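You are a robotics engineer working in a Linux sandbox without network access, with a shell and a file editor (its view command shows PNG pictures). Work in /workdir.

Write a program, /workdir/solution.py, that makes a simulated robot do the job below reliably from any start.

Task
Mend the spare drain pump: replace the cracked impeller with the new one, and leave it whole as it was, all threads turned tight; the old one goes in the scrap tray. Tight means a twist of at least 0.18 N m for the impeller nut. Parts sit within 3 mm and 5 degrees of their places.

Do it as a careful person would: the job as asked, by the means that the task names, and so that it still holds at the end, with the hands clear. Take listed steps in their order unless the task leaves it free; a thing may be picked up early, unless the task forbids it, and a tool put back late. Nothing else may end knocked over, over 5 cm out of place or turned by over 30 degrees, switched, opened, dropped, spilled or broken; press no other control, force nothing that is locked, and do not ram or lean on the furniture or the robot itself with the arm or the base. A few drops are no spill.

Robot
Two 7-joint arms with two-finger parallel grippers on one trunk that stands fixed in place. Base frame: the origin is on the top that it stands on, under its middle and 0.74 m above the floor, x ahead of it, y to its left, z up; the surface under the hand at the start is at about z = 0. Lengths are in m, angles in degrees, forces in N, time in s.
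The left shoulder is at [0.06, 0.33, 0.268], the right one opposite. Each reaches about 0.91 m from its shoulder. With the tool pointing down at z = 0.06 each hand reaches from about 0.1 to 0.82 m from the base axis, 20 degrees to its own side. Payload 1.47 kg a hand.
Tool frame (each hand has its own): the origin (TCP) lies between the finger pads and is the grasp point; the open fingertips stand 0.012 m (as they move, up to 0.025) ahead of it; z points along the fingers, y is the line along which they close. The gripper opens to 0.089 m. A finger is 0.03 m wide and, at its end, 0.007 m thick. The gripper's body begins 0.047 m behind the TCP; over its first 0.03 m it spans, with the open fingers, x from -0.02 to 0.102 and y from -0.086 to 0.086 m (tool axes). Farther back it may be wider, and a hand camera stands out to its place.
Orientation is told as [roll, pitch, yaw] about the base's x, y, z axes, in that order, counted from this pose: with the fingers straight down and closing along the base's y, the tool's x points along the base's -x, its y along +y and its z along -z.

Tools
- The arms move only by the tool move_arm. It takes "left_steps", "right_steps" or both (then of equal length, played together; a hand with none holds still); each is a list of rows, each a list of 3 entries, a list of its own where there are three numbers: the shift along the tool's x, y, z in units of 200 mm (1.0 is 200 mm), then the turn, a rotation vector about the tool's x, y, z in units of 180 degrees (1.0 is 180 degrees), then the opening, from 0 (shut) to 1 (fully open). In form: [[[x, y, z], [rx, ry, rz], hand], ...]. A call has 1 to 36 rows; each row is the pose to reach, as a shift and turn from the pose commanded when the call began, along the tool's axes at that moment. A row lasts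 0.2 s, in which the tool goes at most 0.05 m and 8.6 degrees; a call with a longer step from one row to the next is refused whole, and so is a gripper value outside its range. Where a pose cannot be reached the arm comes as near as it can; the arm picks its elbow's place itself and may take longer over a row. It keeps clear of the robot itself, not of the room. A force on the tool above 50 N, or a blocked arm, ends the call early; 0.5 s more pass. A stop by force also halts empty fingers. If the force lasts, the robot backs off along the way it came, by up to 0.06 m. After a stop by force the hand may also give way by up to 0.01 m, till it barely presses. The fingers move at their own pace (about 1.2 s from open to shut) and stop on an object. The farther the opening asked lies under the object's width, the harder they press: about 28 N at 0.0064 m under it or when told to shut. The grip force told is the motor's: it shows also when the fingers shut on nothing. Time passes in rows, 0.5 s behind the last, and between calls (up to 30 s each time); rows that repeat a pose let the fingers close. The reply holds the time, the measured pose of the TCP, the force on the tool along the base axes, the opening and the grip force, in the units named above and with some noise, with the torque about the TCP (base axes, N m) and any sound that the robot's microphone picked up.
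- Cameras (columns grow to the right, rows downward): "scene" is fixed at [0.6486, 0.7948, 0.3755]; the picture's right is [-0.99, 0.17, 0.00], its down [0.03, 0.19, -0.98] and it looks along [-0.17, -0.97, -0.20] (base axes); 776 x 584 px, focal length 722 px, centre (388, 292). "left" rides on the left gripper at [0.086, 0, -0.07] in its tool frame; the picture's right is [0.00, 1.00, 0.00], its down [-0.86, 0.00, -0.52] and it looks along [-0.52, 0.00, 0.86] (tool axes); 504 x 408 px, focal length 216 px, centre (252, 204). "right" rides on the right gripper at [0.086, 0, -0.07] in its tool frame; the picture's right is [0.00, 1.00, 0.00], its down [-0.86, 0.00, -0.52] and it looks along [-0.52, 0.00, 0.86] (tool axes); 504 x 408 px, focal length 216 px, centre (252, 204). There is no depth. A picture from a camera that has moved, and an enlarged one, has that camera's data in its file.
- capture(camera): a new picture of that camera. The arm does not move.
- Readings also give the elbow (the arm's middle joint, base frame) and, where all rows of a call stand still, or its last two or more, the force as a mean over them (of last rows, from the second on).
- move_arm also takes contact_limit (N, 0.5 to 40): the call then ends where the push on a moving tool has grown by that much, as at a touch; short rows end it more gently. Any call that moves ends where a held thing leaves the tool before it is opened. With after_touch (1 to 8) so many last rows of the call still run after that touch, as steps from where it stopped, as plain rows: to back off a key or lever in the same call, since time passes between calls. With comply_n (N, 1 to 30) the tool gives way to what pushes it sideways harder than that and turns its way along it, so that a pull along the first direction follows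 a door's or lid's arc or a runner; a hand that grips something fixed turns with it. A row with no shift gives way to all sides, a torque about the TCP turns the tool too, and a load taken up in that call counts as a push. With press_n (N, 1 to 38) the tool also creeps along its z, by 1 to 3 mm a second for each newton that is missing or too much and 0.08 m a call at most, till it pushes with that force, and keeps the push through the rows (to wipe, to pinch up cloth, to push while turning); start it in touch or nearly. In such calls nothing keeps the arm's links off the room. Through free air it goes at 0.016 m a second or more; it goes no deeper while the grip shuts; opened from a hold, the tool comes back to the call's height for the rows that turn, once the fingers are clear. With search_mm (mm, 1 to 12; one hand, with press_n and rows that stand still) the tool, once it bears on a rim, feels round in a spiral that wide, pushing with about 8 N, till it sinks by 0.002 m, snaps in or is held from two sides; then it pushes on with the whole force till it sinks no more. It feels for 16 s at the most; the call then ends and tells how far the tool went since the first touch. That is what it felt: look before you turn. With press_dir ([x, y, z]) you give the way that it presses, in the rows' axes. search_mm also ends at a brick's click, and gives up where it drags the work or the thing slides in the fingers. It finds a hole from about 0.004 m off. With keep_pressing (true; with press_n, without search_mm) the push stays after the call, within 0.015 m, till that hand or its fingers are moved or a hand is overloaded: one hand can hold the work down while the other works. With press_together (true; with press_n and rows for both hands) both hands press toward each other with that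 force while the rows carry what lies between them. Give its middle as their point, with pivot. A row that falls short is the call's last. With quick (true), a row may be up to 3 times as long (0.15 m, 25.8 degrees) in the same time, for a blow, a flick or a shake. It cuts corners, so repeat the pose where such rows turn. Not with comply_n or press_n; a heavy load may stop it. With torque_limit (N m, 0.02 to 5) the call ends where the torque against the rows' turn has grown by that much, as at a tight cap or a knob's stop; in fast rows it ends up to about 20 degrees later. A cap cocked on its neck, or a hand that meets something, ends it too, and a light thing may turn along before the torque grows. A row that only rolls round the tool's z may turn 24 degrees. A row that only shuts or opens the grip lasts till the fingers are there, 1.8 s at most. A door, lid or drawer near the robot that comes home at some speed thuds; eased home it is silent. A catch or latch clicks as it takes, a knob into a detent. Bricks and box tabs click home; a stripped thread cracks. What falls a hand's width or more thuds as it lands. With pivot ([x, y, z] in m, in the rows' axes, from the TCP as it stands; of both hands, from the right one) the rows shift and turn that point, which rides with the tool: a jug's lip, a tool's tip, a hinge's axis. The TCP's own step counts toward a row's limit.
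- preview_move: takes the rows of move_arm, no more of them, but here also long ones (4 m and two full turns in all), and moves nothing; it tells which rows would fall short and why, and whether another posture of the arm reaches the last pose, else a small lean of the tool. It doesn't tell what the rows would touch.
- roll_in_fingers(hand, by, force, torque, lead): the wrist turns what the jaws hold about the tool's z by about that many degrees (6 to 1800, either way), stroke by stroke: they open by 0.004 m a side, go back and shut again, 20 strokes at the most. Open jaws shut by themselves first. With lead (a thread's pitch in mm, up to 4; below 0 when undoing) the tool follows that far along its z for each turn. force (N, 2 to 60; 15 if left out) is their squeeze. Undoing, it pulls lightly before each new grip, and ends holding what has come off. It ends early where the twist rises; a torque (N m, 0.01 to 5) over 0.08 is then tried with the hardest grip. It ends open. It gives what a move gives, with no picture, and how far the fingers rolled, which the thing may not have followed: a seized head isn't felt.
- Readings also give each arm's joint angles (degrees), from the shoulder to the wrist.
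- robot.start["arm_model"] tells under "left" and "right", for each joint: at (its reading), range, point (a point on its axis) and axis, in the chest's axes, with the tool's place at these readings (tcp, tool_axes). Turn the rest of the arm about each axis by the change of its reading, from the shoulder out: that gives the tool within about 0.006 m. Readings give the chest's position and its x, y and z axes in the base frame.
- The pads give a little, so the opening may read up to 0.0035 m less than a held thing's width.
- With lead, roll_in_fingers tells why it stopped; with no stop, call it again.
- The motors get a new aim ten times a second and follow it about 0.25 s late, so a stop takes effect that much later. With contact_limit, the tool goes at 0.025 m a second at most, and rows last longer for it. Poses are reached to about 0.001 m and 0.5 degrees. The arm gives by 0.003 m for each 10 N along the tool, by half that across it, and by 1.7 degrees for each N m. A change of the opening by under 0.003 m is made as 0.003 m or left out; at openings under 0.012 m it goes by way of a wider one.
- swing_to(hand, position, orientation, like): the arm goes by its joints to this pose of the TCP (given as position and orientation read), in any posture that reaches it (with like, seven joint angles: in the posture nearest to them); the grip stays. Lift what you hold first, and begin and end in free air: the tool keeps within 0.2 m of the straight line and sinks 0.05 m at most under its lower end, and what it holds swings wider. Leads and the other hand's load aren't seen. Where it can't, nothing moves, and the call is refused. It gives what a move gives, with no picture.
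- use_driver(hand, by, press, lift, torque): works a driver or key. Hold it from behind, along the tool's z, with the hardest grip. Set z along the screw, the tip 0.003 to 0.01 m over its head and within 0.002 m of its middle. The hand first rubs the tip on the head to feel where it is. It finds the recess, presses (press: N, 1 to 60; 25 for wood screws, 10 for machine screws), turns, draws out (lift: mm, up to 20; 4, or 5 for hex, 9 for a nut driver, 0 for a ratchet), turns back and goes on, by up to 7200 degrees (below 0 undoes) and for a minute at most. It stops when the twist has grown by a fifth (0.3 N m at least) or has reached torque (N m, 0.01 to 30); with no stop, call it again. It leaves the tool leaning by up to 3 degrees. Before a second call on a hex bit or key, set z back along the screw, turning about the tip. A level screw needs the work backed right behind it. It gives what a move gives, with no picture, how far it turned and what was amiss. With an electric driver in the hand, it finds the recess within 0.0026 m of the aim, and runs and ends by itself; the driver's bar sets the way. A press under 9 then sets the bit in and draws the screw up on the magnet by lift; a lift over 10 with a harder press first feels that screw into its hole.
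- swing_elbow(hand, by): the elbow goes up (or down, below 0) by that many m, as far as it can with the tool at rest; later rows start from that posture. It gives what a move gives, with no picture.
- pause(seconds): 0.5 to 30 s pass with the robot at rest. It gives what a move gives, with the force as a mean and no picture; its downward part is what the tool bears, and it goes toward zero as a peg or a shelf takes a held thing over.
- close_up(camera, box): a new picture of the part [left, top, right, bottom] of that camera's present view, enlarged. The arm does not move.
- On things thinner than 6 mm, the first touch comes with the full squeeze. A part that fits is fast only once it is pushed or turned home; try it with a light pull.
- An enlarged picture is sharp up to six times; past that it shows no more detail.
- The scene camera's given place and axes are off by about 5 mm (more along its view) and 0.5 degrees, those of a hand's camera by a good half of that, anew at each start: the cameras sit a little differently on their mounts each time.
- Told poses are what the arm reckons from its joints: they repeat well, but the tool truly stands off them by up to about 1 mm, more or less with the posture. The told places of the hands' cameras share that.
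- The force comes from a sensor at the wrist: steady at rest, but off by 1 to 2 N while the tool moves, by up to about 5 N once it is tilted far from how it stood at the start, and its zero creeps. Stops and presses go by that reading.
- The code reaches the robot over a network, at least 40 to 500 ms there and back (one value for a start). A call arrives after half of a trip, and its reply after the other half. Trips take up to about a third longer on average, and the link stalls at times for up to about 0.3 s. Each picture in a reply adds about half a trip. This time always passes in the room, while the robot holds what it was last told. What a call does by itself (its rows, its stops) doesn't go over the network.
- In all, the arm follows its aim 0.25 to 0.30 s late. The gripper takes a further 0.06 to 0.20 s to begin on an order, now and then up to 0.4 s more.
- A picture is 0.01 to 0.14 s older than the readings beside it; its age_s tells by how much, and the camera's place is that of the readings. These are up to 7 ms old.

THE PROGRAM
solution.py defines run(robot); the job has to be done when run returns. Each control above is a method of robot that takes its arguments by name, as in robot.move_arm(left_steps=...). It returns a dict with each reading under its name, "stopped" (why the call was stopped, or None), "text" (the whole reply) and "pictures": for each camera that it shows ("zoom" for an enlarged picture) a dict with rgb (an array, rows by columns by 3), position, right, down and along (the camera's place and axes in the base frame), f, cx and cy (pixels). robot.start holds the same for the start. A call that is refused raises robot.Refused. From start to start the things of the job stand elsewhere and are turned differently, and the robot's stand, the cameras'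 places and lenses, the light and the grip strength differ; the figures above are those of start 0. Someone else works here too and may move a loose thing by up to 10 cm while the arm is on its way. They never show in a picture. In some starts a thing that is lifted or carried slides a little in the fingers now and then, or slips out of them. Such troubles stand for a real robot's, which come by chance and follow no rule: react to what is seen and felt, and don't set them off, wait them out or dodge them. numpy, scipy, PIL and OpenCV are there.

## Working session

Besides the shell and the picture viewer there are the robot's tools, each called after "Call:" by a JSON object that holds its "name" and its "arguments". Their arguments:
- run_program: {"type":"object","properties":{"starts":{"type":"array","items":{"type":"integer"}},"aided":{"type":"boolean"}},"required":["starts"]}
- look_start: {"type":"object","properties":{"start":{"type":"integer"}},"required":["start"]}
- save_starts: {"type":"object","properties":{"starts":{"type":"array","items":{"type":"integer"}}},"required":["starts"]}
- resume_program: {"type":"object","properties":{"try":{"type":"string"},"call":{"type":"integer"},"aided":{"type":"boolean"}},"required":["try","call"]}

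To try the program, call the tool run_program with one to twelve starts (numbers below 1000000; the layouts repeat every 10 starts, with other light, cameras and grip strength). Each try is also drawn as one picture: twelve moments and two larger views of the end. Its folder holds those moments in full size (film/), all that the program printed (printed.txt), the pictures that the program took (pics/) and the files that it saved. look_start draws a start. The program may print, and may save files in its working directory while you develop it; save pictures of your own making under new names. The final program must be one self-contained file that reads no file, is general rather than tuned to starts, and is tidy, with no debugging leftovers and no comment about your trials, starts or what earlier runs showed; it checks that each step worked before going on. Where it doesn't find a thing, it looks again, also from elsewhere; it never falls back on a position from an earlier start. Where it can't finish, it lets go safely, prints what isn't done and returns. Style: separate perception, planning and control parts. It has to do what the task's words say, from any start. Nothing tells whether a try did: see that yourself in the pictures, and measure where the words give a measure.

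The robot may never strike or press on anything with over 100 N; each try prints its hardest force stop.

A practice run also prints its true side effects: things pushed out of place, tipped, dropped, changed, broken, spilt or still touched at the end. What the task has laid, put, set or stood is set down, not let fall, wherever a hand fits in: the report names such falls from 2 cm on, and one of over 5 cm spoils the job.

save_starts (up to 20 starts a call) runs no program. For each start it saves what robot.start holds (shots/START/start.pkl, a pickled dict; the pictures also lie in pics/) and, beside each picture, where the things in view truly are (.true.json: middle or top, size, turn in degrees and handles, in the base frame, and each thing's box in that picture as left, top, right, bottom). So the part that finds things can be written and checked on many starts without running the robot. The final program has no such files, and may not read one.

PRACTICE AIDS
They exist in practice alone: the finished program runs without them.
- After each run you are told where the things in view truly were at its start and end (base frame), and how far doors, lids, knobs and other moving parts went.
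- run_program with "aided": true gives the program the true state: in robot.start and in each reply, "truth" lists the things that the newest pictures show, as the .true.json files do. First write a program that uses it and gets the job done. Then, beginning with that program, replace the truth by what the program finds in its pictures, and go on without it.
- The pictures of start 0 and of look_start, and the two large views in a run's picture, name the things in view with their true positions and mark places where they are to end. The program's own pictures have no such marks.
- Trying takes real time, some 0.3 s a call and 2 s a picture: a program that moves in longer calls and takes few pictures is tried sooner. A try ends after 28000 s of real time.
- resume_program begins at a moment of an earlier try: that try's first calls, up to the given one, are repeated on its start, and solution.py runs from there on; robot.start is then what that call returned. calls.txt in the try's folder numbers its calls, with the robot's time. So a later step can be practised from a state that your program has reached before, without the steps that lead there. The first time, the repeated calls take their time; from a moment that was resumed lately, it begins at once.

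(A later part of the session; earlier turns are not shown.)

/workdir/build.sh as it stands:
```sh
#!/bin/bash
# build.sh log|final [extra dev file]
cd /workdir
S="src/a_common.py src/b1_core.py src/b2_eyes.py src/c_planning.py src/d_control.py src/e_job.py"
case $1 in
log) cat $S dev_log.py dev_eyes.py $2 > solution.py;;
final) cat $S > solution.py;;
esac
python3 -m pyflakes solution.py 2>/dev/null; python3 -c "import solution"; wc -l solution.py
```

Call:
{"name": "run_program", "arguments": {"starts": [160,161,162,163,164,165,166,167,168,169,170,177], "aided": true}}

```text
start 160: the program ran to its end; ended at 568 s after 279 calls; force stops 0; side effects: none; picture: runs/059_start160/film.png
truly, at the start (base frame, m): new impeller middle [0.531, 0.046, 0.012], turned -113.0 degrees; inlet plate middle [0.424, -0.13, 0.155], turned 90.0 degrees; pump strainer middle [0.42, -0.13, 0.168], turned 90.0 degrees; scrap tray inside top [0.374, 0.104, 0.004], turned 99.0 degrees; drain pump leaflet middle [0.177, 0.009, 0.133], turned 90.0 degrees; scrap tray middle [0.374, 0.104, 0.014], turned 99.0 degrees
truly, at the end (base frame, m): new impeller middle [0.42, -0.13, 0.137], turned -90.0 degrees; inlet plate middle [0.424, -0.13, 0.155], turned 91.0 degrees; pump strainer middle [0.42, -0.13, 0.168], turned 89.0 degrees; cracked impeller middle [0.373, 0.104, 0.016], turned 115.0 degrees; scrap tray inside top [0.374, 0.104, 0.004], turned 99.0 degrees; drain pump leaflet middle [0.186, 0.002, 0.133], turned 93.0 degrees; small green t-shirt middle [0.374, 0.634, 0.002], its own corners (two of the hem, then the upper outer ends) [[0.624, 0.497, 0.002], [0.584, 0.828, 0.002], [0.229, 0.871, 0.003], [0.291, 0.37, 0.003]], the middle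 of its top edge [0.173, 0.609, 0.002], 100% lying open
sight_strainer 15 !! plan {'impeller nut': (2, 0.21048880372416084)}
fit_nut 151 !! drop impeller nut d 0.16 z 0.11
fit_nut 155 Trouble: the impeller nut slipped from the fingers.
fit_strainer 252 Trouble: the fingers missed the strainer.
withdraw 279 The pump is mended.

start 161: the program ran to its end; ended at 400 s after 226 calls; force stops 0; side effects: none; picture: runs/059_start161/film.png
truly, at the start (base frame, m): new impeller middle [0.05, -0.121, 0.012], turned -70.0 degrees; pump strainer middle [0.13, 0.08, 0.168], turned -90.0 degrees; scrap tray inside top [0.23, -0.119, 0.004], turned -82.0 degrees; drain pump leaflet middle [0.452, -0.12, 0.133], turned -97.0 degrees; scrap tray middle [0.23, -0.119, 0.014], turned -82.0 degrees
truly, at the end (base frame, m): new impeller middle [0.13, 0.08, 0.137], turned -90.0 degrees; inlet plate middle [0.298, 0.057, 0.013], turned -24.0 degrees; impeller nut middle [0.254, 0.157, 0.008], turned 169.0 degrees; pump strainer middle [0.33, 0.211, 0.024], turned -39.0 degrees; cracked impeller middle [0.227, -0.119, 0.016], turned -55.0 degrees; scrap tray inside top [0.23, -0.119, 0.004], turned -82.0 degrees
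sight_strainer 15 !! plan {'impeller nut': (2, 0.21077390748828848)}
fit_nut 176 !! drop impeller nut d 0.21 z 0.22
fit_nut 180 Trouble: the impeller nut slipped from the fingers.
fit_nut 185 Trouble: no fitting pose is in reach.
withdraw 226 Not done: tighten the nut; put back the inlet plate; put back the strainer.

start 162: the program ran to its end; ended at 539 s after 252 calls; force stops 0; side effects: none; picture: runs/059_start162/film.png
truly, at the start (base frame, m): new impeller middle [0.001, -0.127, 0.012], turned -135.0 degrees; pump strainer middle [0.13, 0.08, 0.168], turned -90.0 degrees; scrap tray inside top [0.175, -0.158, 0.004], turned -114.0 degrees; drain pump leaflet middle [0.452, -0.016, 0.133], turned -86.0 degrees; scrap tray middle [0.175, -0.158, 0.014], turned -114.0 degrees
truly, at the end (base frame, m): new impeller middle [0.13, 0.08, 0.137], turned 89.0 degrees; impeller nut middle [0.13, 0.08, 0.157], turned 31.0 degrees; pump strainer middle [0.13, 0.08, 0.168], turned -89.0 degrees; cracked impeller middle [0.175, -0.158, 0.016], turned -62.0 degrees; scrap tray inside top [0.175, -0.158, 0.004], turned -114.0 degrees
sight_strainer 15 !! plan {'impeller nut': (1, 0.17418263138126927)}
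nut_off 103 !! drop impeller nut d 0.16 z 0.23
nut_off 107 Trouble: the impeller nut slipped from the fingers.
withdraw 252 The pump is mended.

start 163: the program ran to its end; ended at 515 s after 300 calls; force stops 0; side effects: none; picture: runs/059_start163/film.png
truly, at the start (base frame, m): new impeller middle [0.046, -0.228, 0.012], turned 91.0 degrees; pump strainer middle [0.13, 0.08, 0.168], turned -90.0 degrees; scrap tray inside top [0.201, -0.1, 0.004], turned -89.0 degrees; drain pump leaflet middle [0.438, -0.05, 0.133], turned -101.0 degrees
truly, at the end (base frame, m): new impeller middle [0.13, 0.081, 0.137], turned -90.0 degrees; inlet plate middle [0.127, 0.079, 0.155], turned -90.0 degrees; impeller nut middle [0.13, 0.08, 0.157], turned -176.0 degrees; pump strainer middle [0.13, 0.08, 0.168], turned -92.0 degrees; cracked impeller middle [0.199, -0.1, 0.016], turned -57.0 degrees; scrap tray inside top [0.201, -0.1, 0.004], turned -89.0 degrees; scrap tray middle [0.201, -0.1, 0.014], turned -89.0 degrees
sight_strainer 15 !! plan {'impeller nut': (2, 0.20592341548813559)}
fit_nut 217 !! drop impeller nut d 0.17 z 0.11
fit_nut 221 Trouble: the impeller nut slipped from the fingers.
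withdraw 300 The pump is mended.

start 164: the program ran to its end; ended at 491 s after 242 calls; force stops 0; side effects: none; picture: runs/059_start164/film.png
truly, at the start (base frame, m): new impeller middle [0.003, -0.203, 0.012], turned 77.0 degrees; pump strainer middle [0.13, 0.03, 0.168], turned -90.0 degrees; scrap tray inside top [0.205, -0.215, 0.004], turned -105.0 degrees; drain pump leaflet middle [0.433, -0.209, 0.133], turned -85.0 degrees; scrap tray middle [0.205, -0.215, 0.014], turned -105.0 degrees
truly, at the end (base frame, m): new impeller middle [0.13, 0.031, 0.137], turned -90.0 degrees; impeller nut middle [0.13, 0.03, 0.157], turned -148.0 degrees; pump strainer middle [0.13, 0.03, 0.168], turned -91.0 degrees; cracked impeller middle [0.205, -0.216, 0.016], turned -87.0 degrees; scrap tray inside top [0.205, -0.215, 0.004], turned -105.0 degrees
sight_strainer 15 !! plan {'impeller nut': (2, 0.1831696164725703)}
fit_nut 158 !! drop impeller nut d 0.18 z 0.22
fit_nut 162 Trouble: the impeller nut slipped from the fingers.
withdraw 242 The pump is mended.

start 165: the program ran to its end; ended at 464 s after 247 calls; force stops 0; side effects: none; picture: runs/059_start165/film.png
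truly, at the start (base frame, m): new impeller middle [0.0, -0.17, 0.012], turned 152.0 degrees; inlet plate middle [0.126, 0.08, 0.155], turned -90.0 degrees; pump strainer middle [0.13, 0.08, 0.168], turned -90.0 degrees; scrap tray inside top [0.192, -0.151, 0.004], turned -102.0 degrees; drain pump leaflet middle [0.424, -0.006, 0.133], turned -83.0 degrees
truly, at the end (base frame, m): new impeller middle [0.13, 0.08, 0.137], turned -91.0 degrees; inlet plate middle [0.125, 0.08, 0.155], turned -91.0 degrees; impeller nut middle [0.13, 0.08, 0.157], turned 63.0 degrees; pump strainer middle [0.13, 0.08, 0.168], turned -89.0 degrees; cracked impeller middle [0.19, -0.15, 0.016], turned -60.0 degrees; scrap tray inside top [0.192, -0.151, 0.004], turned -102.0 degrees; drain pump leaflet middle [0.424, -0.006, 0.133], turned -83.0 degrees
sight_strainer 15 !! plan {'impeller nut': (2, 0.1525527978158761)}
fit_nut 162 !! drop impeller nut d 0.15 z 0.11
fit_nut 166 Trouble: the impeller nut slipped from the fingers.
withdraw 247 The pump is mended.

start 166: the program ran to its end; ended at 557 s after 277 calls; force stops 0; side effects: none; picture: runs/059_start166/film.png
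truly, at the start (base frame, m): new impeller middle [0.012, -0.179, 0.012], turned 174.0 degrees; pump strainer middle [0.13, 0.08, 0.168], turned -90.0 degrees; scrap tray inside top [0.178, -0.15, 0.004], turned -123.0 degrees; drain pump leaflet middle [0.436, -0.176, 0.133], turned -99.0 degrees; scrap tray middle [0.178, -0.15, 0.014], turned -123.0 degrees
truly, at the end (base frame, m): new impeller middle [0.13, 0.08, 0.137], turned 86.0 degrees; impeller nut middle [0.13, 0.08, 0.157], turned 125.0 degrees; pump strainer middle [0.13, 0.08, 0.168], turned -89.0 degrees; cracked impeller middle [0.179, -0.151, 0.016], turned -60.0 degrees; scrap tray inside top [0.178, -0.15, 0.004], turned -123.0 degrees
sight_strainer 15 !! plan {'impeller nut': (2, 0.16692415709560227)}
fit_nut 162 !! drop impeller nut d 0.15 z 0.11
fit_nut 166 Trouble: the impeller nut slipped from the fingers.
withdraw 277 The pump is mended.

start 167: the program ran to its end; ended at 277 s after 152 calls; force stops 0; side effects: none; picture: runs/059_start167/film.png
truly, at the start (base frame, m): new impeller middle [0.071, -0.195, 0.012], turned -12.0 degrees; inlet plate middle [0.126, 0.08, 0.155], turned -90.0 degrees; pump strainer middle [0.13, 0.08, 0.168], turned -90.0 degrees; scrap tray inside top [0.205, -0.183, 0.004], turned -87.0 degrees; drain pump leaflet middle [0.438, -0.146, 0.133], turned -80.0 degrees
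truly, at the end (base frame, m): new impeller middle [0.071, -0.195, 0.012], turned -12.0 degrees; inlet plate middle [0.422, 0.326, 0.013], turned 24.0 degrees; impeller nut middle [0.374, -0.014, 0.011], turned 88.0 degrees; pump strainer middle [0.33, 0.179, 0.024], turned -45.0 degrees; cracked impeller middle [0.13, 0.08, 0.137], turned -90.0 degrees; scrap tray inside top [0.205, -0.183, 0.004], turned -87.0 degrees
sight_strainer 15 !! plan {'impeller nut': (1, 0.12991393884394659)}
nut_off 102 !! drop impeller nut d 0.15 z 0.23
nut_off 106 Trouble: the impeller nut slipped from the fingers.
nut_off 111 Trouble: no fitting pose is in reach.
withdraw 152 Not done: take off the nut; put the cracked impeller in the scrap tray; fit the new impeller; tighten the nut; put back the inlet plate; put back the strainer.

start 168: the program ran to its end; ended at 479 s after 231 calls; force stops 0; side effects: none; picture: runs/059_start168/film.png
truly, at the start (base frame, m): new impeller middle [0.08, -0.2, 0.012], turned -50.0 degrees; pump strainer middle [0.13, 0.03, 0.168], turned -90.0 degrees; scrap tray inside top [0.257, -0.187, 0.004], turned -121.0 degrees; drain pump leaflet middle [0.476, -0.176, 0.133], turned -93.0 degrees; scrap tray middle [0.257, -0.187, 0.014], turned -121.0 degrees
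truly, at the end (base frame, m): new impeller middle [0.13, 0.03, 0.137], turned 90.0 degrees; inlet plate middle [0.125, 0.03, 0.155], turned -90.0 degrees; pump strainer middle [0.13, 0.03, 0.168], turned -92.0 degrees; cracked impeller middle [0.257, -0.187, 0.016], turned -81.0 degrees; scrap tray inside top [0.257, -0.187, 0.004], turned -121.0 degrees
sight_strainer 15 !! plan {'impeller nut': (1, 0.20791766106822546)}
nut_off 100 !! drop impeller nut d 0.16 z 0.23
nut_off 104 Trouble: the impeller nut slipped from the fingers.
withdraw 231 The pump is mended.

start 169: the program ran to its end; ended at 552 s after 268 calls; force stops 0; side effects: none; picture: runs/059_start169/film.png
truly, at the start (base frame, m): new impeller middle [0.002, -0.141, 0.012], turned 121.0 degrees; pump strainer middle [0.13, 0.08, 0.168], turned -90.0 degrees; scrap tray inside top [0.16, -0.189, 0.004], turned -97.0 degrees; drain pump leaflet middle [0.409, -0.08, 0.133], turned -98.0 degrees
truly, at the end (base frame, m): new impeller middle [0.13, 0.08, 0.137], turned -90.0 degrees; inlet plate middle [0.126, 0.08, 0.155], turned -89.0 degrees; impeller nut middle [0.13, 0.08, 0.157], turned -175.0 degrees; pump strainer middle [0.13, 0.08, 0.168], turned -90.0 degrees; cracked impeller middle [0.159, -0.189, 0.016], turned 30.0 degrees; scrap tray inside top [0.16, -0.189, 0.004], turned -97.0 degrees; drain pump leaflet middle [0.409, -0.08, 0.133], turned -98.0 degrees
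sight_strainer 15 !! plan {'impeller nut': (2, 0.21432715517085787)}
fit_nut 173 !! drop impeller nut d 0.23 z 0.22
fit_nut 177 Trouble: the impeller nut slipped from the fingers.
withdraw 268 The pump is mended.

start 170: the program ran to its end; ended at 527 s after 291 calls; force stops 0; side effects: none; picture: runs/059_start170/film.png
truly, at the start (base frame, m): new impeller middle [0.531, 0.046, 0.012], turned -113.0 degrees; inlet plate middle [0.424, -0.13, 0.155], turned 90.0 degrees; pump strainer middle [0.42, -0.13, 0.168], turned 90.0 degrees; scrap tray inside top [0.374, 0.104, 0.004], turned 99.0 degrees; scrap tray middle [0.374, 0.104, 0.014], turned 99.0 degrees; drain pump leaflet middle [0.177, 0.009, 0.133], turned 90.0 degrees
truly, at the end (base frame, m): new impeller middle [0.42, -0.131, 0.137], turned -90.0 degrees; inlet plate middle [0.424, -0.13, 0.155], turned 90.0 degrees; pump strainer middle [0.42, -0.13, 0.168], turned 91.0 degrees; cracked impeller middle [0.373, 0.103, 0.016], turned 114.0 degrees; scrap tray inside top [0.374, 0.104, 0.004], turned 99.0 degrees; drain pump leaflet middle [0.177, 0.009, 0.133], turned 90.0 degrees; small green t-shirt middle [0.374, 0.634, 0.002], its own corners (two of the hem, then the upper outer ends) [[0.624, 0.497, 0.002], [0.584, 0.828, 0.002], [0.229, 0.871, 0.003], [0.291, 0.37, 0.003]], the middle of its top edge [0.173, 0.609, 0.002], 100% lying open
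sight_strainer 15 !! plan {'impeller nut': (2, 0.21692599661288647)}
fit_nut 151 Trouble: the fingers missed the impeller nut.
fit_nut 164 !! drop impeller nut d 0.20 z 0.11
fit_nut 168 Trouble: the impeller nut slipped from the fingers.
withdraw 291 The pump is mended.

start 177: the program ran to its end; ended at 523 s after 263 calls; force stops 0; side effects: none; picture: runs/059_start177/film.png
truly, at the start (base frame, m): new impeller middle [0.071, -0.195, 0.012], turned -12.0 degrees; pump strainer middle [0.13, 0.08, 0.168], turned -90.0 degrees; scrap tray inside top [0.205, -0.183, 0.004], turned -87.0 degrees; drain pump leaflet middle [0.438, -0.146, 0.133], turned -80.0 degrees; scrap tray middle [0.205, -0.183, 0.014], turned -87.0 degrees
truly, at the end (base frame, m): new impeller middle [0.13, 0.08, 0.137], turned 86.0 degrees; impeller nut middle [0.13, 0.08, 0.157], turned 5.0 degrees; pump strainer middle [0.13, 0.08, 0.168], turned -90.0 degrees; cracked impeller middle [0.194, -0.191, 0.016], turned -60.0 degrees; scrap tray inside top [0.205, -0.183, 0.004], turned -87.0 degrees
sight_strainer 15 !! plan {'impeller nut': (2, 0.18808934864627472)}
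fit_nut 165 !! drop impeller nut d 0.18 z 0.22
fit_nut 169 Trouble: the impeller nut slipped from the fingers.
withdraw 263 The pump is mended.
```

```bash
cd /workdir; ./build.sh final; for f in runs/059_*/log.txt; do echo "$f regain: $(grep -c regain $f) unwind: $(grep -c unwind $f) ways: $(grep -E 'measure (upturned nut|nut on its)' $f | awk '{print $2}' | uniq | tr '\n' ' ')"; done
```

```text
1902 solution.py
runs/059_start160/log.txt regain: 0 unwind: 0 ways: upturned nut 
runs/059_start161/log.txt regain: 18 unwind: 9 ways: upturned 
runs/059_start162/log.txt regain: 0 unwind: 0 ways: 
runs/059_start163/log.txt regain: 0 unwind: 0 ways: 
runs/059_start164/log.txt regain: 0 unwind: 0 ways: 
runs/059_start165/log.txt regain: 0 unwind: 0 ways: 
runs/059_start166/log.txt regain: 0 unwind: 0 ways: upturned nut 
runs/059_start167/log.txt regain: 18 unwind: 9 ways: upturned 
runs/059_start168/log.txt regain: 0 unwind: 0 ways: 
runs/059_start169/log.txt regain: 0 unwind: 0 ways: nut 
runs/059_start170/log.txt regain: 0 unwind: 0 ways: upturned nut 
runs/059_start177/log.txt regain: 0 unwind: 0 ways: 
```

```bash
cd /workdir; md5sum solution.py; wc -l solution.py; for s in 161 167; do echo "=== $s"; grep -n "bench" runs/059_start$s/log.txt | head -2 | cut -c1-250; awk '/!! drop/{f=1} f{print; if(++n>26) exit}' runs/059_start$s/log.txt | cut -c1-250; done
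```

```text
2bed4ccfdc6de04857a3c371ecb30020  solution.py
1902 solution.py
=== 161
8:      bench True [  0.1303   0.08     0.     180.3821] [ 0.2275 -0.12    0.      7.5   ] [  0.452  -0.119   0.    171.   ] [ 0.0478 -0.1232  0.     39.8987]
!! drop impeller nut d 0.21 z 0.22
179 317.9 l travel<_drop_travel<bring 14 p 0.1588 0.1008 0.2187 o 0.0 0.0 -138.6 F 0.3 -0.4 0.4 Tz 0.02 w 0.0563 g 0.1 q 33 -52 27 155 22 75 86 ez 0.49 | 
180 319.5 l check_grip<travel<_drop_travel 2 p 0.1599 0.1005 0.2584 o 0.1 -0.1 -138.0 F 0.1 -0.5 0.2 Tz 0.0 w 0.0887 g 0.1 q 33 -52 24 149 19 81 87 ez 0.49 | 
Trouble: the impeller nut slipped from the fingers.
      suspects impeller nut [0.256 0.156 0.003 0.   ] [ 0.148 -0.5    0.003  0.   ] [ 0.244 -0.404  0.003  0.   ] true ([0.254, 0.157, 0.008], 180)
      measure upturned nut [  0.2553   0.1563   0.     355.7734] 0.65 err [ 1.3 -0.7 -0.5] -83.2 tilt 180
184 328.6 l regain_posture<travel<_drop_travel 11 p 0.4397 0.3297 0.3009 o 0.0 0.0 -71.9 F 0.1 -0.3 0.3 Tz 0.01 w 0.0887 g 0.1 q -4 -19 3 124 1 75 107 ez 0.56 | 
185 331.5 l swing<unwind<regain_posture 0 p 0.4397 0.3296 0.4204 o 0.3 -0.1 180.0 F 0.1 -0.3 0.4 Tz 0.01 w 0.0887 g 0.1 q 3 -16 -2 102 0 94 1 ez 0.56 | 
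Trouble: no fitting pose is in reach.
      suspects impeller nut [0.256 0.156 0.003 0.   ] [0.1622 0.0395 0.149  0.    ] [0.1702 0.0475 0.155  0.    ] true ([0.254, 0.157, 0.008], 180)
      measure upturned nut [  0.2544   0.1575   0.     355.7733] 0.72 err [ 0.4  0.5 -0.5] -83.2 tilt 180
189 339.1 l regain_posture<travel<_drop_travel 7 p 0.4409 0.331 0.3001 o -0.4 0.0 -179.9 F 0.2 -0.2 0.3 Tz 0.01 w 0.0887 g 0.0 q 0 -19 0 124 0 75 0 ez 0.56 | 
190 340.4 l swing<unwind<regain_posture 0 p 0.4398 0.3301 0.4205 o -0.1 0.0 -180.0 F 0.3 -0.2 0.4 Tz 0.01 w 0.0887 g 0.1 q 0 -16 0 102 0 94 0 ez 0.56 | 
Trouble: no fitting pose is in reach.
      suspects impeller nut [0.256 0.156 0.003 0.   ] [0.2022 0.0715 0.149  0.    ] [0.1662 0.0475 0.155  0.    ] true ([0.254, 0.157, 0.008], 180)
      measure upturned nut [  0.2544   0.1575   0.     355.7733] 0.71 err [ 0.4  0.5 -0.5] -83.2 tilt 180
194 347.0 l regain_posture<travel<_drop_travel 7 p 0.4402 0.3294 0.3004 o -0.1 -0.1 -179.9 F 0.3 -0.1 0.3 Tz 0.01 w 0.0887 g 0.0 q 0 -19 0 124 0 75 0 ez 0.56 | 
195 348.3 l swing<unwind<regain_posture 0 p 0.4401 0.3299 0.4209 o -0.1 0.1 -179.9 F 0.1 -0.2 0.3 Tz 0.01 w 0.0887 g 0.1 q 0 -16 0 102 0 94 0 ez 0.56 | 
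Trouble: no fitting pose is in reach.
      suspects impeller nut [0.256 0.16  0.003 0.   ] [0.2022 0.0715 0.149  0.    ] [0.1702 0.0475 0.155  0.    ] true ([0.254, 0.157, 0.008], 180)
      measure upturned nut [  0.2544   0.1576   0.     355.7734] 0.75 err [ 0.4  0.6 -0.5] -83.2 tilt 180
199 356.6 l regain_posture<travel<_drop_travel 7 p 0.4396 0.3298 0.2992 o -0.1 -0.2 -179.9 F 0.2 -0.6 0.4 Tz 0.01 w 0.0887 g 0.1 q 0 -19 0 124 0 75 0 ez 0.56 | 
200 357.9 l swing<unwind<regain_posture 0 p 0.4402 0.3304 0.4204 o -0.1 0.0 -180.0 F 0.0 -0.1 0.5 Tz 0.01 w 0.0887 g 0.1 q 0 -16 0 102 0 94 0 ez 0.56 | 
Trouble: no fitting pose is in reach.
      suspects impeller nut [0.26  0.156 0.003 0.   ] [0.1662 0.0395 0.149  0.    ] [0.1742 0.0475 0.155  0.    ] true ([0.254, 0.157, 0.008], 180)
      measure upturned nut [  0.2545   0.1576   0.     355.7729] 0.74 err [ 0.5  0.6 -0.5] -83.2 tilt 180
204 364.6 l regain_posture<travel<_drop_travel 7 p 0.44 0.3296 0.2996 o -0.1 -0.1 -179.9 F 0.1 -0.4 0.1 Tz 0.01 w 0.0887 g 0.2 q 0 -19 0 124 0 75 0 ez 0.56 | 
=== 167
8:      bench True [  0.1292   0.0778   0.     181.0415] [ 0.2025 -0.1825  0.      2.5   ] [  0.431  -0.147   0.    192.   ] [ 0.071  -0.1933  0.      9.5372]
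!! drop impeller nut d 0.15 z 0.23
105 204.5 l travel<_drop_travel<set_down 12 p 0.4449 0.1831 0.2309 o 0.2 -0.1 168.4 F 0.2 -0.1 0.2 Tz 0.0 w 0.0563 g 0.1 q 15 -11 6 128 2 63 8 ez 0.57 |  heard: thud
106 206.6 l check_grip<travel<_drop_travel 2 p 0.4441 0.1836 0.2714 o 0.2 0.0 168.4 F 0.1 -0.1 -0.1 Tz -0.01 w 0.0885 g 0.0 q 14 -13 6 123 2 70 8 ez 0.57 | 
Trouble: the impeller nut slipped from the fingers.
      suspects impeller nut [ 0.38  -0.008  0.003  0.   ] [0.088 0.168 0.003 0.   ] [ 0.076 -0.216  0.003  0.   ] true ([0.374, -0.014, 0.011], 180)
      measure upturned nut [  0.3725  -0.0165   0.     243.0046] 0.73 err [-1.5 -2.5 -3.5] -115.0 tilt 180
110 212.8 l regain_posture<travel<_drop_travel 5 p 0.4397 0.3302 0.3 o -0.1 0.0 -170.8 F 0.5 -0.3 0.4 Tz 0.0 w 0.0885 g 0.0 q 4 -19 -4 124 -1 75 10 ez 0.56 | 
111 214.0 l swing<unwind<regain_posture 0 p 0.4397 0.3299 0.4204 o 0.0 -0.1 -179.7 F -0.2 -0.2 0.3 Tz 0.0 w 0.0885 g 0.1 q 0 -16 0 102 0 94 0 ez 0.56 | 
Trouble: no fitting pose is in reach.
      suspects impeller nut [ 0.376 -0.008  0.003  0.   ] [0.1297 0.0327 0.149  0.    ] [ 0.628 -0.052  0.003  0.   ] true ([0.374, -0.014, 0.011], 180)
      measure upturned nut [  0.3726  -0.017    0.     242.9974] 0.79 err [-1.4 -3.  -3.5] -115.0 tilt 180
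115 220.6 l regain_posture<travel<_drop_travel 7 p 0.4406 0.3298 0.2996 o 0.0 -0.2 -179.7 F -0.1 0.1 0.1 Tz 0.0 w 0.0885 g 0.0 q 0 -19 0 124 0 75 0 ez 0.56 | 
116 221.8 l swing<unwind<regain_posture 0 p 0.4398 0.3302 0.4203 o 0.0 -0.1 -179.8 F 0.0 0.2 0.1 Tz -0.01 w 0.0885 g 0.1 q 0 -16 0 102 0 94 0 ez 0.56 | 
Trouble: no fitting pose is in reach.
      suspects impeller nut [ 0.376 -0.012  0.003  0.   ] [0.1377 0.0367 0.149  0.    ] [0.1497 0.0407 0.155  0.    ] true ([0.374, -0.014, 0.011], 180)
      measure upturned nut [  0.3726  -0.0172   0.     242.9971] 0.78 err [-1.4 -3.2 -3.5] -115.0 tilt 180
120 228.8 l regain_posture<travel<_drop_travel 7 p 0.4405 0.3293 0.2996 o 0.0 -0.1 179.7 F 0.0 0.1 0.2 Tz 0.01 w 0.0885 g 0.0 q 0 -19 0 124 0 75 0 ez 0.56 | 
121 230.0 l swing<unwind<regain_posture 0 p 0.4398 0.3303 0.4196 o 0.0 0.0 179.8 F 0.0 -0.5 -0.4 Tz 0.0 w 0.0885 g 0.1 q 0 -16 0 102 0 94 0 ez 0.56 | 
Trouble: no fitting pose is in reach.
      suspects impeller nut [ 0.376 -0.008  0.003  0.   ] [0.1257 0.0367 0.149  0.    ] [ 0.08  -0.216  0.003  0.   ] true ([0.374, -0.014, 0.011], 180)
      measure upturned nut [  0.3724  -0.0173   0.     242.9945] 0.79 err [-1.6 -3.3 -3.5] -115.0 tilt 180
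125 236.4 l regain_posture<travel<_drop_travel 7 p 0.4402 0.3293 0.3002 o 0.0 -0.1 179.7 F 0.3 -0.4 -0.5 Tz -0.01 w 0.0885 g 0.1 q 0 -19 0 124 0 75 0 ez 0.56 | 
126 237.6 l swing<unwind<regain_posture 0 p 0.4396 0.33 0.4198 o 0.0 0.0 179.8 F -0.1 0.3 0.2 Tz 0.01 w 0.0885 g 0.0 q 0 -16 0 102 0 94 0 ez 0.56 | 
Trouble: no fitting pose is in reach.
      suspects impeller nut [ 0.376 -0.012  0.003  0.   ] [0.1297 0.0367 0.149  0.    ] [ 0.08  -0.192  0.003  0.   ] true ([0.374, -0.014, 0.011], 180)
      measure upturned nut [  0.3723  -0.0172   0.     242.9921] 0.79 err [-1.7 -3.2 -3.5] -115.0 tilt 180
130 243.6 l regain_posture<travel<_drop_travel 7 p 0.4404 0.3296 0.3003 o 0.0 -0.1 179.8 F -0.1 -0.1 0.3 Tz 0.0 w 0.0885 g 0.1 q 0 -19 0 124 0 75 0 ez 0.56 | 
```

```bash
cd /workdir; s=160; grep -n "bench" runs/059_start$s/log.txt | head -2 | cut -c1-250; awk '/!! drop/{f=1} f{print; if(++n>75) exit}' runs/059_start$s/log.txt | cut -c1-235
```

```text
8:      bench True [  0.4202  -0.1313   0.     360.1891] [0.375  0.1025 0.     7.5   ] [0.179 0.014 0.    0.   ] [ 0.5325  0.0453  0.     39.7882]
!! drop impeller nut d 0.16 z 0.11
154 288.1 r travel<_drop_travel<bring 7 p 0.5648 -0.1331 0.2183 o 0.2 0.1 -145.3 F 0.2 0.2 0.2 Tz 0.0 w 0.0559 g 0.1 q 43 15 -25 101 7 65 -18 ez 0.54 | 
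155 289.7 r check_grip<travel<_drop_travel 2 p 0.5652 -0.1336 0.258 o 0.2 0.2 -145.3 F 0.5 -0.1 -0.7 Tz 0.0 w 0.0889 g 0.2 q 43 14 -25 96 6 71 -18 ez 0.54 | 
Trouble: the impeller nut slipped from the fingers.
      suspects impeller nut [ 0.596 -0.2    0.003  0.   ] [ 0.4044 -0.1418  0.155   0.    ] [ 0.4004 -0.1578  0.149   0.    ] true ([0.594, -0.204, 0.008], 180)
      measure upturned nut [  0.594   -0.2038   0.     365.4387] 0.75 err [ 0.   0.2 -0.5] 130.4 tilt 180
159 297.8 r travel<_drop_travel<approach 12 p 0.6165 -0.1738 0.0825 o 0.0 -28.0 -126.6 F 1.4 0.4 0.0 Tz -0.07 w 0.0889 g 0.0 q 35 53 -23 65 2 88 -37 ez 0.4 | 
      measure upturned nut [  0.5932  -0.2046   0.     365.4371] 0.76 err [-0.8 -0.6 -0.5] 130.4 tilt 180
161 304.0 r grip<pick<take 3 p 0.6057 -0.1882 0.0502 o 0.0 -28.0 -126.6 F 1.3 0.3 -0.2 Tz -0.06 w 0.0486 g 0.0 q 35 52 -23 73 2 81 -37 ez 0.41 | 
162 306.0 r grip<pick<take 6 contact=5 p 0.5988 -0.1974 0.0297 o 0.0 -28.0 -126.6 F 1.5 0.4 -0.1 Tz -0.07 w 0.0486 g 0.1 q 35 52 -22 77 2 77 -37 ez 0.41 | 
163 307.7 r grip<pick<take 1 p 0.5989 -0.1972 0.0307 o 0.1 -28.0 -126.7 F 0.7 0.2 2.9 Tz -0.06 w 0.0258 g 27.8 q 35 52 -22 77 1 77 -37 ez 0.41 | 
164 309.3 r lift<pick<take 4 p 0.5988 -0.1968 0.0458 o 0.1 -28.0 -126.7 F 1.4 0.4 -0.6 Tz -0.08 w 0.0258 g 27.3 q 37 51 -24 77 2 78 -38 ez 0.42 | 
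165 310.2 r lift<pick<take 1 p 0.6047 -0.1882 0.0663 o 0.0 -28.0 -126.7 F 0.9 0.2 -0.4 Tz -0.04 w 0.0258 g 27.9 q 36 51 -24 72 2 82 -37 ez 0.42 | 
167 320.5 r travel<_drop_travel<set_down 25 p 0.6162 -0.1364 0.0729 o -0.3 43.7 74.1 F 1.4 0.4 -1.2 Tz -0.14 w 0.0258 g 27.7 q 52 76 -57 46 19 100 120 ez 0.31 |  the right upper arm leant on something, up to 42 N hardest press of base,
168 322.1 r raise_elbow<travel<_drop_travel 0 p 0.6166 -0.1379 0.0717 o 0.1 44.0 73.9 F 1.4 0.5 -1.2 Tz -0.13 w 0.0258 g 27.8 q 46 71 -38 45 2 100 128 ez 0.33 |  right hand out of reach, approached as far as the arm can: row 1 the righ
169 323.4 r set_down<set_aside<take 2 p 0.6051 -0.1778 0.047 o 0.0 43.8 74.2 F 1.5 0.7 -1.2 Tz -0.14 w 0.0258 g 28.2 q 50 64 -39 65 1 87 127 ez 0.36 |  hardest press of base, trunk or arm so far: 41 N
170 325.3 r lower<set_down<set_aside 7 contact=4 p 0.6054 -0.1774 0.0299 o 0.0 43.9 74.2 F 1.3 0.4 -0.5 Tz -0.12 w 0.0258 g 28.0 q 50 66 -38 65 1 86 128 ez 0.35 | stopped in row 6 (right hand): the force on the tool changed by as much 
171 327.2 r release<set_down<set_aside 3 p 0.6171 -0.1376 0.0728 o 0.0 43.9 74.2 F 1.3 0.9 -0.6 Tz -0.11 w 0.0479 g 0.0 q 46 70 -37 46 2 99 127 ez 0.33 |  hardest press of base, trunk or arm so far: 41 N
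173 335.4 r travel<_drop_travel<approach 28 p 0.5926 -0.2203 0.0917 o -0.2 20.0 -106.0 F 0.0 -0.2 0.3 Tz -0.01 w 0.0885 g 0.2 q -46 34 56 118 -15 35 -60 ez 0.49 |  hardest press of base, trunk or arm so far: 41 N
174 336.9 r raise_elbow<travel<_drop_travel 0 p 0.5928 -0.2205 0.0915 o 0.0 19.9 -106.1 F -0.2 0.0 0.3 Tz 0.0 w 0.0885 g 0.1 q -23 23 31 118 12 35 -78 ez 0.52 |  right hand out of reach, approached as far as the arm can: row 1 hardest 
      measure nut on its side [ 0.6071 -0.195   0.     74.7521] 0.79 err [ 0.1 -2.   0. ] -0.2 tilt 90
177 341.8 r travel<_drop_travel<approach 3 p 0.5994 -0.2206 0.0913 o 0.0 19.8 -105.5 F 0.1 -0.4 0.5 Tz 0.01 w 0.0885 g 0.0 q -22 24 30 117 11 35 -78 ez 0.52 |  hardest press of base, trunk or arm so far: 41 N
      measure nut on its side [ 0.6069 -0.1955  0.     74.5214] 0.8 err [-0.1 -2.5  0. ] -0.5 tilt 90
179 345.9 r grip<pick<take 3 p 0.603 -0.2089 0.0576 o 0.1 19.8 -105.0 F -0.1 -0.6 0.3 Tz 0.0 w 0.0483 g 0.0 q -20 29 29 116 9 31 -77 ez 0.5 |  hardest press of base, trunk or arm so far: 41 N
180 347.8 r grip<pick<take 6 contact=5 p 0.6051 -0.2008 0.0345 o 0.1 19.8 -105.0 F 0.4 -0.3 0.3 Tz 0.02 w 0.0483 g 0.1 q -18 33 28 115 8 28 -76 ez 0.49 |  hardest press of base, trunk or arm so far: 41 N
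181 349.3 r grip<pick<take 1 p 0.6052 -0.2011 0.0345 o -0.2 20.1 -105.5 F 0.3 -0.2 0.7 Tz 0.0 w 0.0258 g 27.7 q -18 33 28 115 8 28 -76 ez 0.49 |  hardest press of base, trunk or arm so far: 41 N
182 350.8 r lift<pick<take 4 p 0.6057 -0.2016 0.0508 o -0.2 20.1 -105.5 F 0.1 -0.4 0.0 Tz 0.0 w 0.0258 g 28.1 q -19 31 29 115 9 30 -76 ez 0.5 |  hardest press of base, trunk or arm so far: 41 N
183 351.7 r lift<pick<take 1 p 0.6032 -0.209 0.0733 o -0.1 20.1 -105.3 F 0.0 -0.6 -0.6 Tz 0.01 w 0.0258 g 27.7 q -20 28 30 116 10 33 -77 ez 0.51 |  hardest press of base, trunk or arm so far: 41 N
185 358.3 r travel<_drop_travel<set_down 11 p 0.6164 -0.1551 0.0887 o 0.0 -22.1 -162.5 F 1.7 0.2 -0.1 Tz -0.04 w 0.0258 g 28.1 q 14 51 7 62 -5 89 2 ez 0.41 |  hardest press of base, trunk or arm so far: 41 N
186 360.0 r set_down<set_aside<take 1 p 0.5957 -0.1624 0.0519 o 0.0 -22.0 -162.4 F 1.5 0.5 -0.1 Tz -0.01 w 0.0258 g 28.0 q 13 48 7 74 -5 80 3 ez 0.42 |  hardest press of base, trunk or arm so far: 41 N
187 362.2 r lower<set_down<set_aside 8 contact=4 p 0.5957 -0.1618 0.0333 o 0.0 -22.1 -162.4 F 1.7 0.4 0.0 Tz -0.02 w 0.0258 g 28.1 q 13 50 7 75 -5 78 3 ez 0.42 | stopped in row 8 (right hand): the force on the tool changed by as much a
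188 364.9 r release<set_down<set_aside 3 p 0.6159 -0.1555 0.0888 o 0.0 -22.0 -162.4 F 1.3 0.2 0.4 Tz -0.03 w 0.0479 g 0.1 q 14 51 7 63 -5 88 2 ez 0.41 |  hardest press of base, trunk or arm so far: 41 N
190 373.2 r travel<_drop_travel<approach 28 p 0.599 -0.1602 0.092 o 0.2 11.8 17.4 F 1.0 0.3 0.2 Tz -0.01 w 0.0885 g 0.2 q 37 38 -25 88 16 70 170 ez 0.47 |  hardest press of base, trunk or arm so far: 41 N
      measure impeller nut [ 0.5982 -0.1618  0.     17.4462] 0.91 err [ 0.2  0.2 -0.5] 23.4 tilt 0
193 385.0 r travel<_drop_travel<approach 28 p 0.5983 -0.1616 0.0882 o 0.1 0.3 -162.7 F 0.3 0.2 0.0 Tz 0.0 w 0.0885 g 0.1 q 11 27 8 105 -5 48 3 ez 0.5 |  hardest press of base, trunk or arm so far: 41 N
      measure impeller nut [ 0.5978 -0.1622  0.     17.4455] 0.81 err [-0.2 -0.2 -0.5] 23.4 tilt 0
195 391.9 r grip<pick<take 3 p 0.5979 -0.1625 0.052 o 0.3 -0.1 -162.8 F 0.4 0.1 -0.1 Tz -0.01 w 0.0483 g 0.2 q 11 31 7 106 -6 44 4 ez 0.49 |  hardest press of base, trunk or arm so far: 41 N
196 393.8 r grip<pick<take 6 contact=5 p 0.5977 -0.1626 0.0276 o 0.3 -0.1 -162.8 F 0.3 0.0 -0.1 Tz 0.0 w 0.0483 g 0.0 q 11 34 7 106 -6 41 4 ez 0.48 |  hardest press of base, trunk or arm so far: 41 N
197 395.3 r grip<pick<take 1 p 0.5979 -0.1625 0.0275 o 0.0 -0.2 -162.7 F 0.2 0.4 0.5 Tz 0.0 w 0.0255 g 27.7 q 11 34 7 106 -6 41 4 ez 0.48 |  hardest press of base, trunk or arm so far: 41 N
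198 397.1 r lift<pick<take 5 p 0.5983 -0.1619 0.0442 o 0.1 -0.2 -162.7 F 0.3 0.2 -0.2 Tz -0.01 w 0.0255 g 28.0 q 11 32 7 105 -6 43 4 ez 0.49 |  hardest press of base, trunk or arm so far: 41 N
199 398.0 r lift<pick<take 1 p 0.5969 -0.1624 0.0671 o -0.1 0.2 -162.7 F 0.4 0.3 -0.2 Tz 0.0 w 0.0255 g 27.7 q 11 29 7 106 -5 45 3 ez 0.5 |  hardest press of base, trunk or arm so far: 41 N
      hold [ 0.0003 -0.      0.0262] 180.1 0.0 change [ 0.0003  0.     -0.0019] -0.0 [np.float64(0.84)] err [ 0.3 -0.2  0.4] 22.4 tilt 0
202 403.6 r travel<_drop_travel<bring 22 p 0.4209 -0.1306 0.218 o 0.2 0.1 -31.1 F 0.0 0.4 -0.3 Tz 0.0 w 0.0255 g 27.7 q 12 -11 16 130 4 60 -123 ez 0.56 |  hardest press of base, trunk or arm so far: 41 N
      hold [ 0.0006 -0.      0.027 ] 180.1 0.0 change [0.0003 0.     0.0008] 0.0 [np.float64(0.86)] err [ 0.4 -0.2 -0.5] 23.0 tilt 0
204 404.9 r bring<start_nut<fit_nut 1 p 0.4201 -0.1302 0.1941 o 0.2 0.1 -30.7 F 0.2 0.1 -0.1 Tz 0.0 w 0.0255 g 28.0 q 12 -9 17 132 3 56 -123 ez 0.56 |  hardest press of base, trunk or arm so far: 41 N
205 407.7 r lower<start_nut<fit_nut 11 contact=4 p 0.4214 -0.1308 0.1821 o 0.2 0.1 -30.7 F 0.1 0.1 0.2 Tz 0.0 w 0.0255 g 28.1 q 12 -8 17 133 3 54 -123 ez 0.56 | stopped in row 10 (right hand): the force on the tool changed by as much a
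206 415.1 r start_nut<fit_nut<_attempt 33 torque_=0.2 p 0.4204 -0.1292 0.1807 o -0.1 0.0 88.9 F 0.9 0.2 0.8 Tz 0.02 w 0.0255 g 27.8 q -4 -9 32 133 6 54 116 ez 0.56 |  hardest press of base, trunk or arm so far: 41 N
207 416.0 r is_nut_held_down<start_nut<fit_nut 1 p 0.4204 -0.1292 0.1807 o -0.1 0.0 88.9 F 2.7 1.2 -4.3 Tz -0.02 w 0.0255 g 27.9 q -4 -9 32 133 6 54 116 ez 0.56 |  hardest press of base, trunk or arm so far: 41 N
208 421.1 r regrip<run_down_nut<fit_nut 14 p 0.4205 -0.1299 0.1776 o -0.1 -0.1 -30.9 F 0.1 -0.4 0.1 Tz 0.01 w 0.0255 g 27.7 q 15 -8 14 134 2 54 -122 ez 0.56 |  hardest press of base, trunk or arm so far: 41 N
209 424.8 r run_down_nut<fit_nut<_attempt 12 torque_=0.2 p 0.4202 -0.1303 0.177 o -0.1 -0.2 89.1 F 0.5 0.0 0.5 Tz 0.0 w 0.0255 g 28.0 q 0 -8 28 134 5 54 116 ez 0.56 |  hardest press of base, trunk or arm so far: 41 N
210 429.7 r regrip<run_down_nut<fit_nut 14 p 0.4209 -0.1301 0.1778 o -0.1 -0.1 -30.8 F -0.7 -2.1 0.2 Tz 0.01 w 0.0255 g 27.8 q 17 -8 12 134 2 54 -122 ez 0.56 |  hardest press of base, trunk or arm so far: 41 N
211 432.8 r run_down_nut<fit_nut<_attempt 12 torque_=0.2 p 0.4207 -0.13 0.1771 o 0.1 0.0 89.0 F -0.5 -0.5 2.6 Tz 0.01 w 0.0255 g 27.8 q -3 -8 31 134 5 54 116 ez 0.56 |  hardest press of base, trunk or arm so far: 41 N
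212 437.7 r regrip<run_down_nut<fit_nut 14 p 0.4211 -0.1303 0.1774 o 0.0 0.1 -30.7 F -0.3 -0.5 0.3 Tz 0.0 w 0.0255 g 27.7 q 16 -7 13 134 2 54 -122 ez 0.57 |  hardest press of base, trunk or arm so far: 41 N
213 440.9 r run_down_nut<fit_nut<_attempt 12 torque_=0.2 p 0.4207 -0.13 0.1766 o 0.0 0.2 88.9 F 0.9 0.3 0.2 Tz 0.0 w 0.0255 g 28.2 q 1 -8 28 134 4 54 117 ez 0.56 |  hardest press of base, trunk or arm so far: 41 N
214 445.8 r regrip<run_down_nut<fit_nut 14 p 0.42 -0.1299 0.1779 o -0.1 -0.2 -31.1 F -1.2 -1.7 0.5 Tz -0.02 w 0.0255 g 27.5 q 18 -8 11 134 2 54 -121 ez 0.56 |  hardest press of base, trunk or arm so far: 41 N
215 449.1 r run_down_nut<fit_nut<_attempt 12 torque_=0.2 p 0.4204 -0.1305 0.177 o -0.1 0.1 88.7 F 1.0 -2.4 2.6 Tz 0.02 w 0.0251 g 28.2 q -2 -8 30 134 5 54 116 ez 0.57 |  hardest press of base, trunk or arm so far: 41 N
216 453.8 r regrip<run_down_nut<fit_nut 14 p 0.4203 -0.1298 0.1779 o -0.1 -0.1 -31.0 F -0.5 -1.2 0.2 Tz -0.01 w 0.0255 g 27.6 q 16 -8 13 134 2 54 -121 ez 0.56 |  hardest press of base, trunk or arm so far: 41 N
217 457.0 r run_down_nut<fit_nut<_attempt 12 torque_=0.2 p 0.4204 -0.1309 0.1771 o -0.2 0.0 88.7 F 1.0 -1.9 3.1 Tz -0.03 w 0.0255 g 27.4 q 1 -8 27 134 5 54 117 ez 0.57 |  hardest press of base, trunk or arm so far: 41 N
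218 461.5 r regrip<run_down_nut<fit_nut 14 p 0.42 -0.1297 0.1782 o -0.2 0.0 -30.7 F -1.2 -1.0 0.3 Tz 0.0 w 0.0255 g 28.5 q 18 -7 10 134 2 54 -121 ez 0.57 |  hardest press of base, trunk or arm so far: 41 N
219 464.7 r run_down_nut<fit_nut<_attempt 12 torque_=0.2 p 0.4204 -0.1309 0.1775 o -0.1 -0.1 88.7 F -2.8 -3.7 3.4 Tz 0.02 w 0.0255 g 27.7 q -3 -9 31 134 6 54 116 ez 0.56 |  hardest press of base, trunk or arm so far: 41 N
220 469.9 r regrip<run_down_nut<fit_nut 14 p 0.4202 -0.1299 0.1782 o 0.2 -0.1 -30.7 F -1.3 -0.9 0.6 Tz 0.01 w 0.0255 g 27.2 q 16 -8 13 134 2 54 -122 ez 0.57 |  hardest press of base, trunk or arm so far: 41 N
221 473.0 r run_down_nut<fit_nut<_attempt 12 torque_=0.2 p 0.4205 -0.1306 0.1771 o 0.1 -0.1 88.4 F -2.1 -3.8 3.5 Tz 0.02 w 0.0255 g 27.5 q 1 -8 27 134 5 54 117 ez 0.56 |  hardest press of base, trunk or arm so far: 41 N
222 478.3 r regrip<run_down_nut<fit_nut 14 p 0.4203 -0.1299 0.1775 o -0.3 0.1 -31.2 F -1.1 -1.8 1.1 Tz -0.03 w 0.0255 g 28.2 q 18 -7 11 133 2 54 -121 ez 0.56 |  hardest press of base, trunk or arm so far: 41 N
223 481.9 r run_down_nut<fit_nut<_attempt 12 torque_=0.2 p 0.4204 -0.1297 0.1769 o -0.2 0.2 89.8 F 1.3 1.1 0.1 Tz -0.22 w 0.0251 g 28.0 q 3 -8 25 134 4 54 116 ez 0.57 | stopped in row 12 (right hand): the torque grew by the amount aske
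224 483.2 r tighten_nut<run_down_nut<fit_nut 3 p 0.4205 -0.1297 0.177 o 0.0 -0.2 87.9 F 0.9 0.3 0.1 Tz 0.26 w 0.0251 g 28.2 q 3 -8 25 134 4 54 118 ez 0.56 |  hardest press of base, trunk or arm so far: 41 N
225 484.5 r tighten_nut<run_down_nut<fit_nut 3 p 0.4205 -0.1296 0.1769 o -0.1 -0.2 85.0 F 0.4 0.3 0.0 Tz 0.3 w 0.0251 g 28.5 q 3 -8 25 134 4 53 120 ez 0.56 |  hardest press of base, trunk or arm so far: 41 N
226 486.2 r release<leave_seated<fit_nut 3 p 0.4199 -0.1302 0.2365 o 0.0 0.0 84.5 F 0.4 0.5 0.5 Tz -0.01 w 0.0483 g 0.1 q 3 -12 24 127 6 64 120 ez 0.56 |  hardest press of base, trunk or arm so far: 41 N
      measure impeller nut [  0.4204  -0.1298   0.149  359.8207] 0.87 err [ 0.4  0.2 -0.5] -132.2 tilt 0
=== fit_plate call 227 t 486.2
229 492.9 r travel<_drop_travel<approach 21 p 0.5719 -0.299 0.0924 o -0.2 0.0 -176.2 F 0.2 -0.1 -0.2 Tz 0.0 w 0.0885 g 0.1 q -4 18 8 117 -4 44 2 ez 0.53 |  hardest press of base, trunk or arm so far: 41 N
      measure inlet plate [  0.5705  -0.2999   0.     333.8883] 0.83 err [ 0.6  0.1 -0.5] -0.1 tilt 0
231 494.9 r grip<pick<take 3 p 0.5713 -0.2991 0.0566 o -0.2 0.1 -176.3 F 0.0 0.5 0.3 Tz -0.01 w 0.0665 g 0.0 q -4 22 8 119 -4 39 3 ez 0.52 |  hardest press of base, trunk or arm so far: 41 N
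232 496.8 r grip<pick<take 6 contact=5 p 0.5708 -0.2993 0.0317 o -0.2 0.1 -176.2 F 0.2 0.2 0.4 Tz -0.01 w 0.0665 g 0.1 q -4 25 7 119 -5 36 3 ez 0.51 |  hardest press of base, trunk or arm so far: 41 N
233 499.0 r grip<pick<take 1 p 0.5713 -0.2992 0.0322 o 0.0 -0.2 -176.5 F 0.5 0.1 -0.3 Tz -0.02 w 0.0441 g 27.1 q -4 26 7 119 -5 36 4 ez 0.51 |  hardest press of base, trunk or arm so far: 41 N
234 500.5 r lift<pick<take 4 p 0.5702 -0.2999 0.0477 o 0.0 -0.2 -176.5 F 0.2 0.2 -0.5 Tz -0.01 w 0.0441 g 27.2 q -4 23 7 119 -5 38 3 ez 0.52 |  hardest press of base, trunk or arm so far: 41 N
235 501.5 r lift<pick<take 1 p 0.5704 -0.2993 0.0725 o 0.0 0.1 -176.5 F 0.2 0.9 -0.4 Tz -0.01 w 0.0441 g 27.5 q -4 20 8 118 -4 41 3 ez 0.53 |  hardest press of base, trunk or arm so far: 41 N
```

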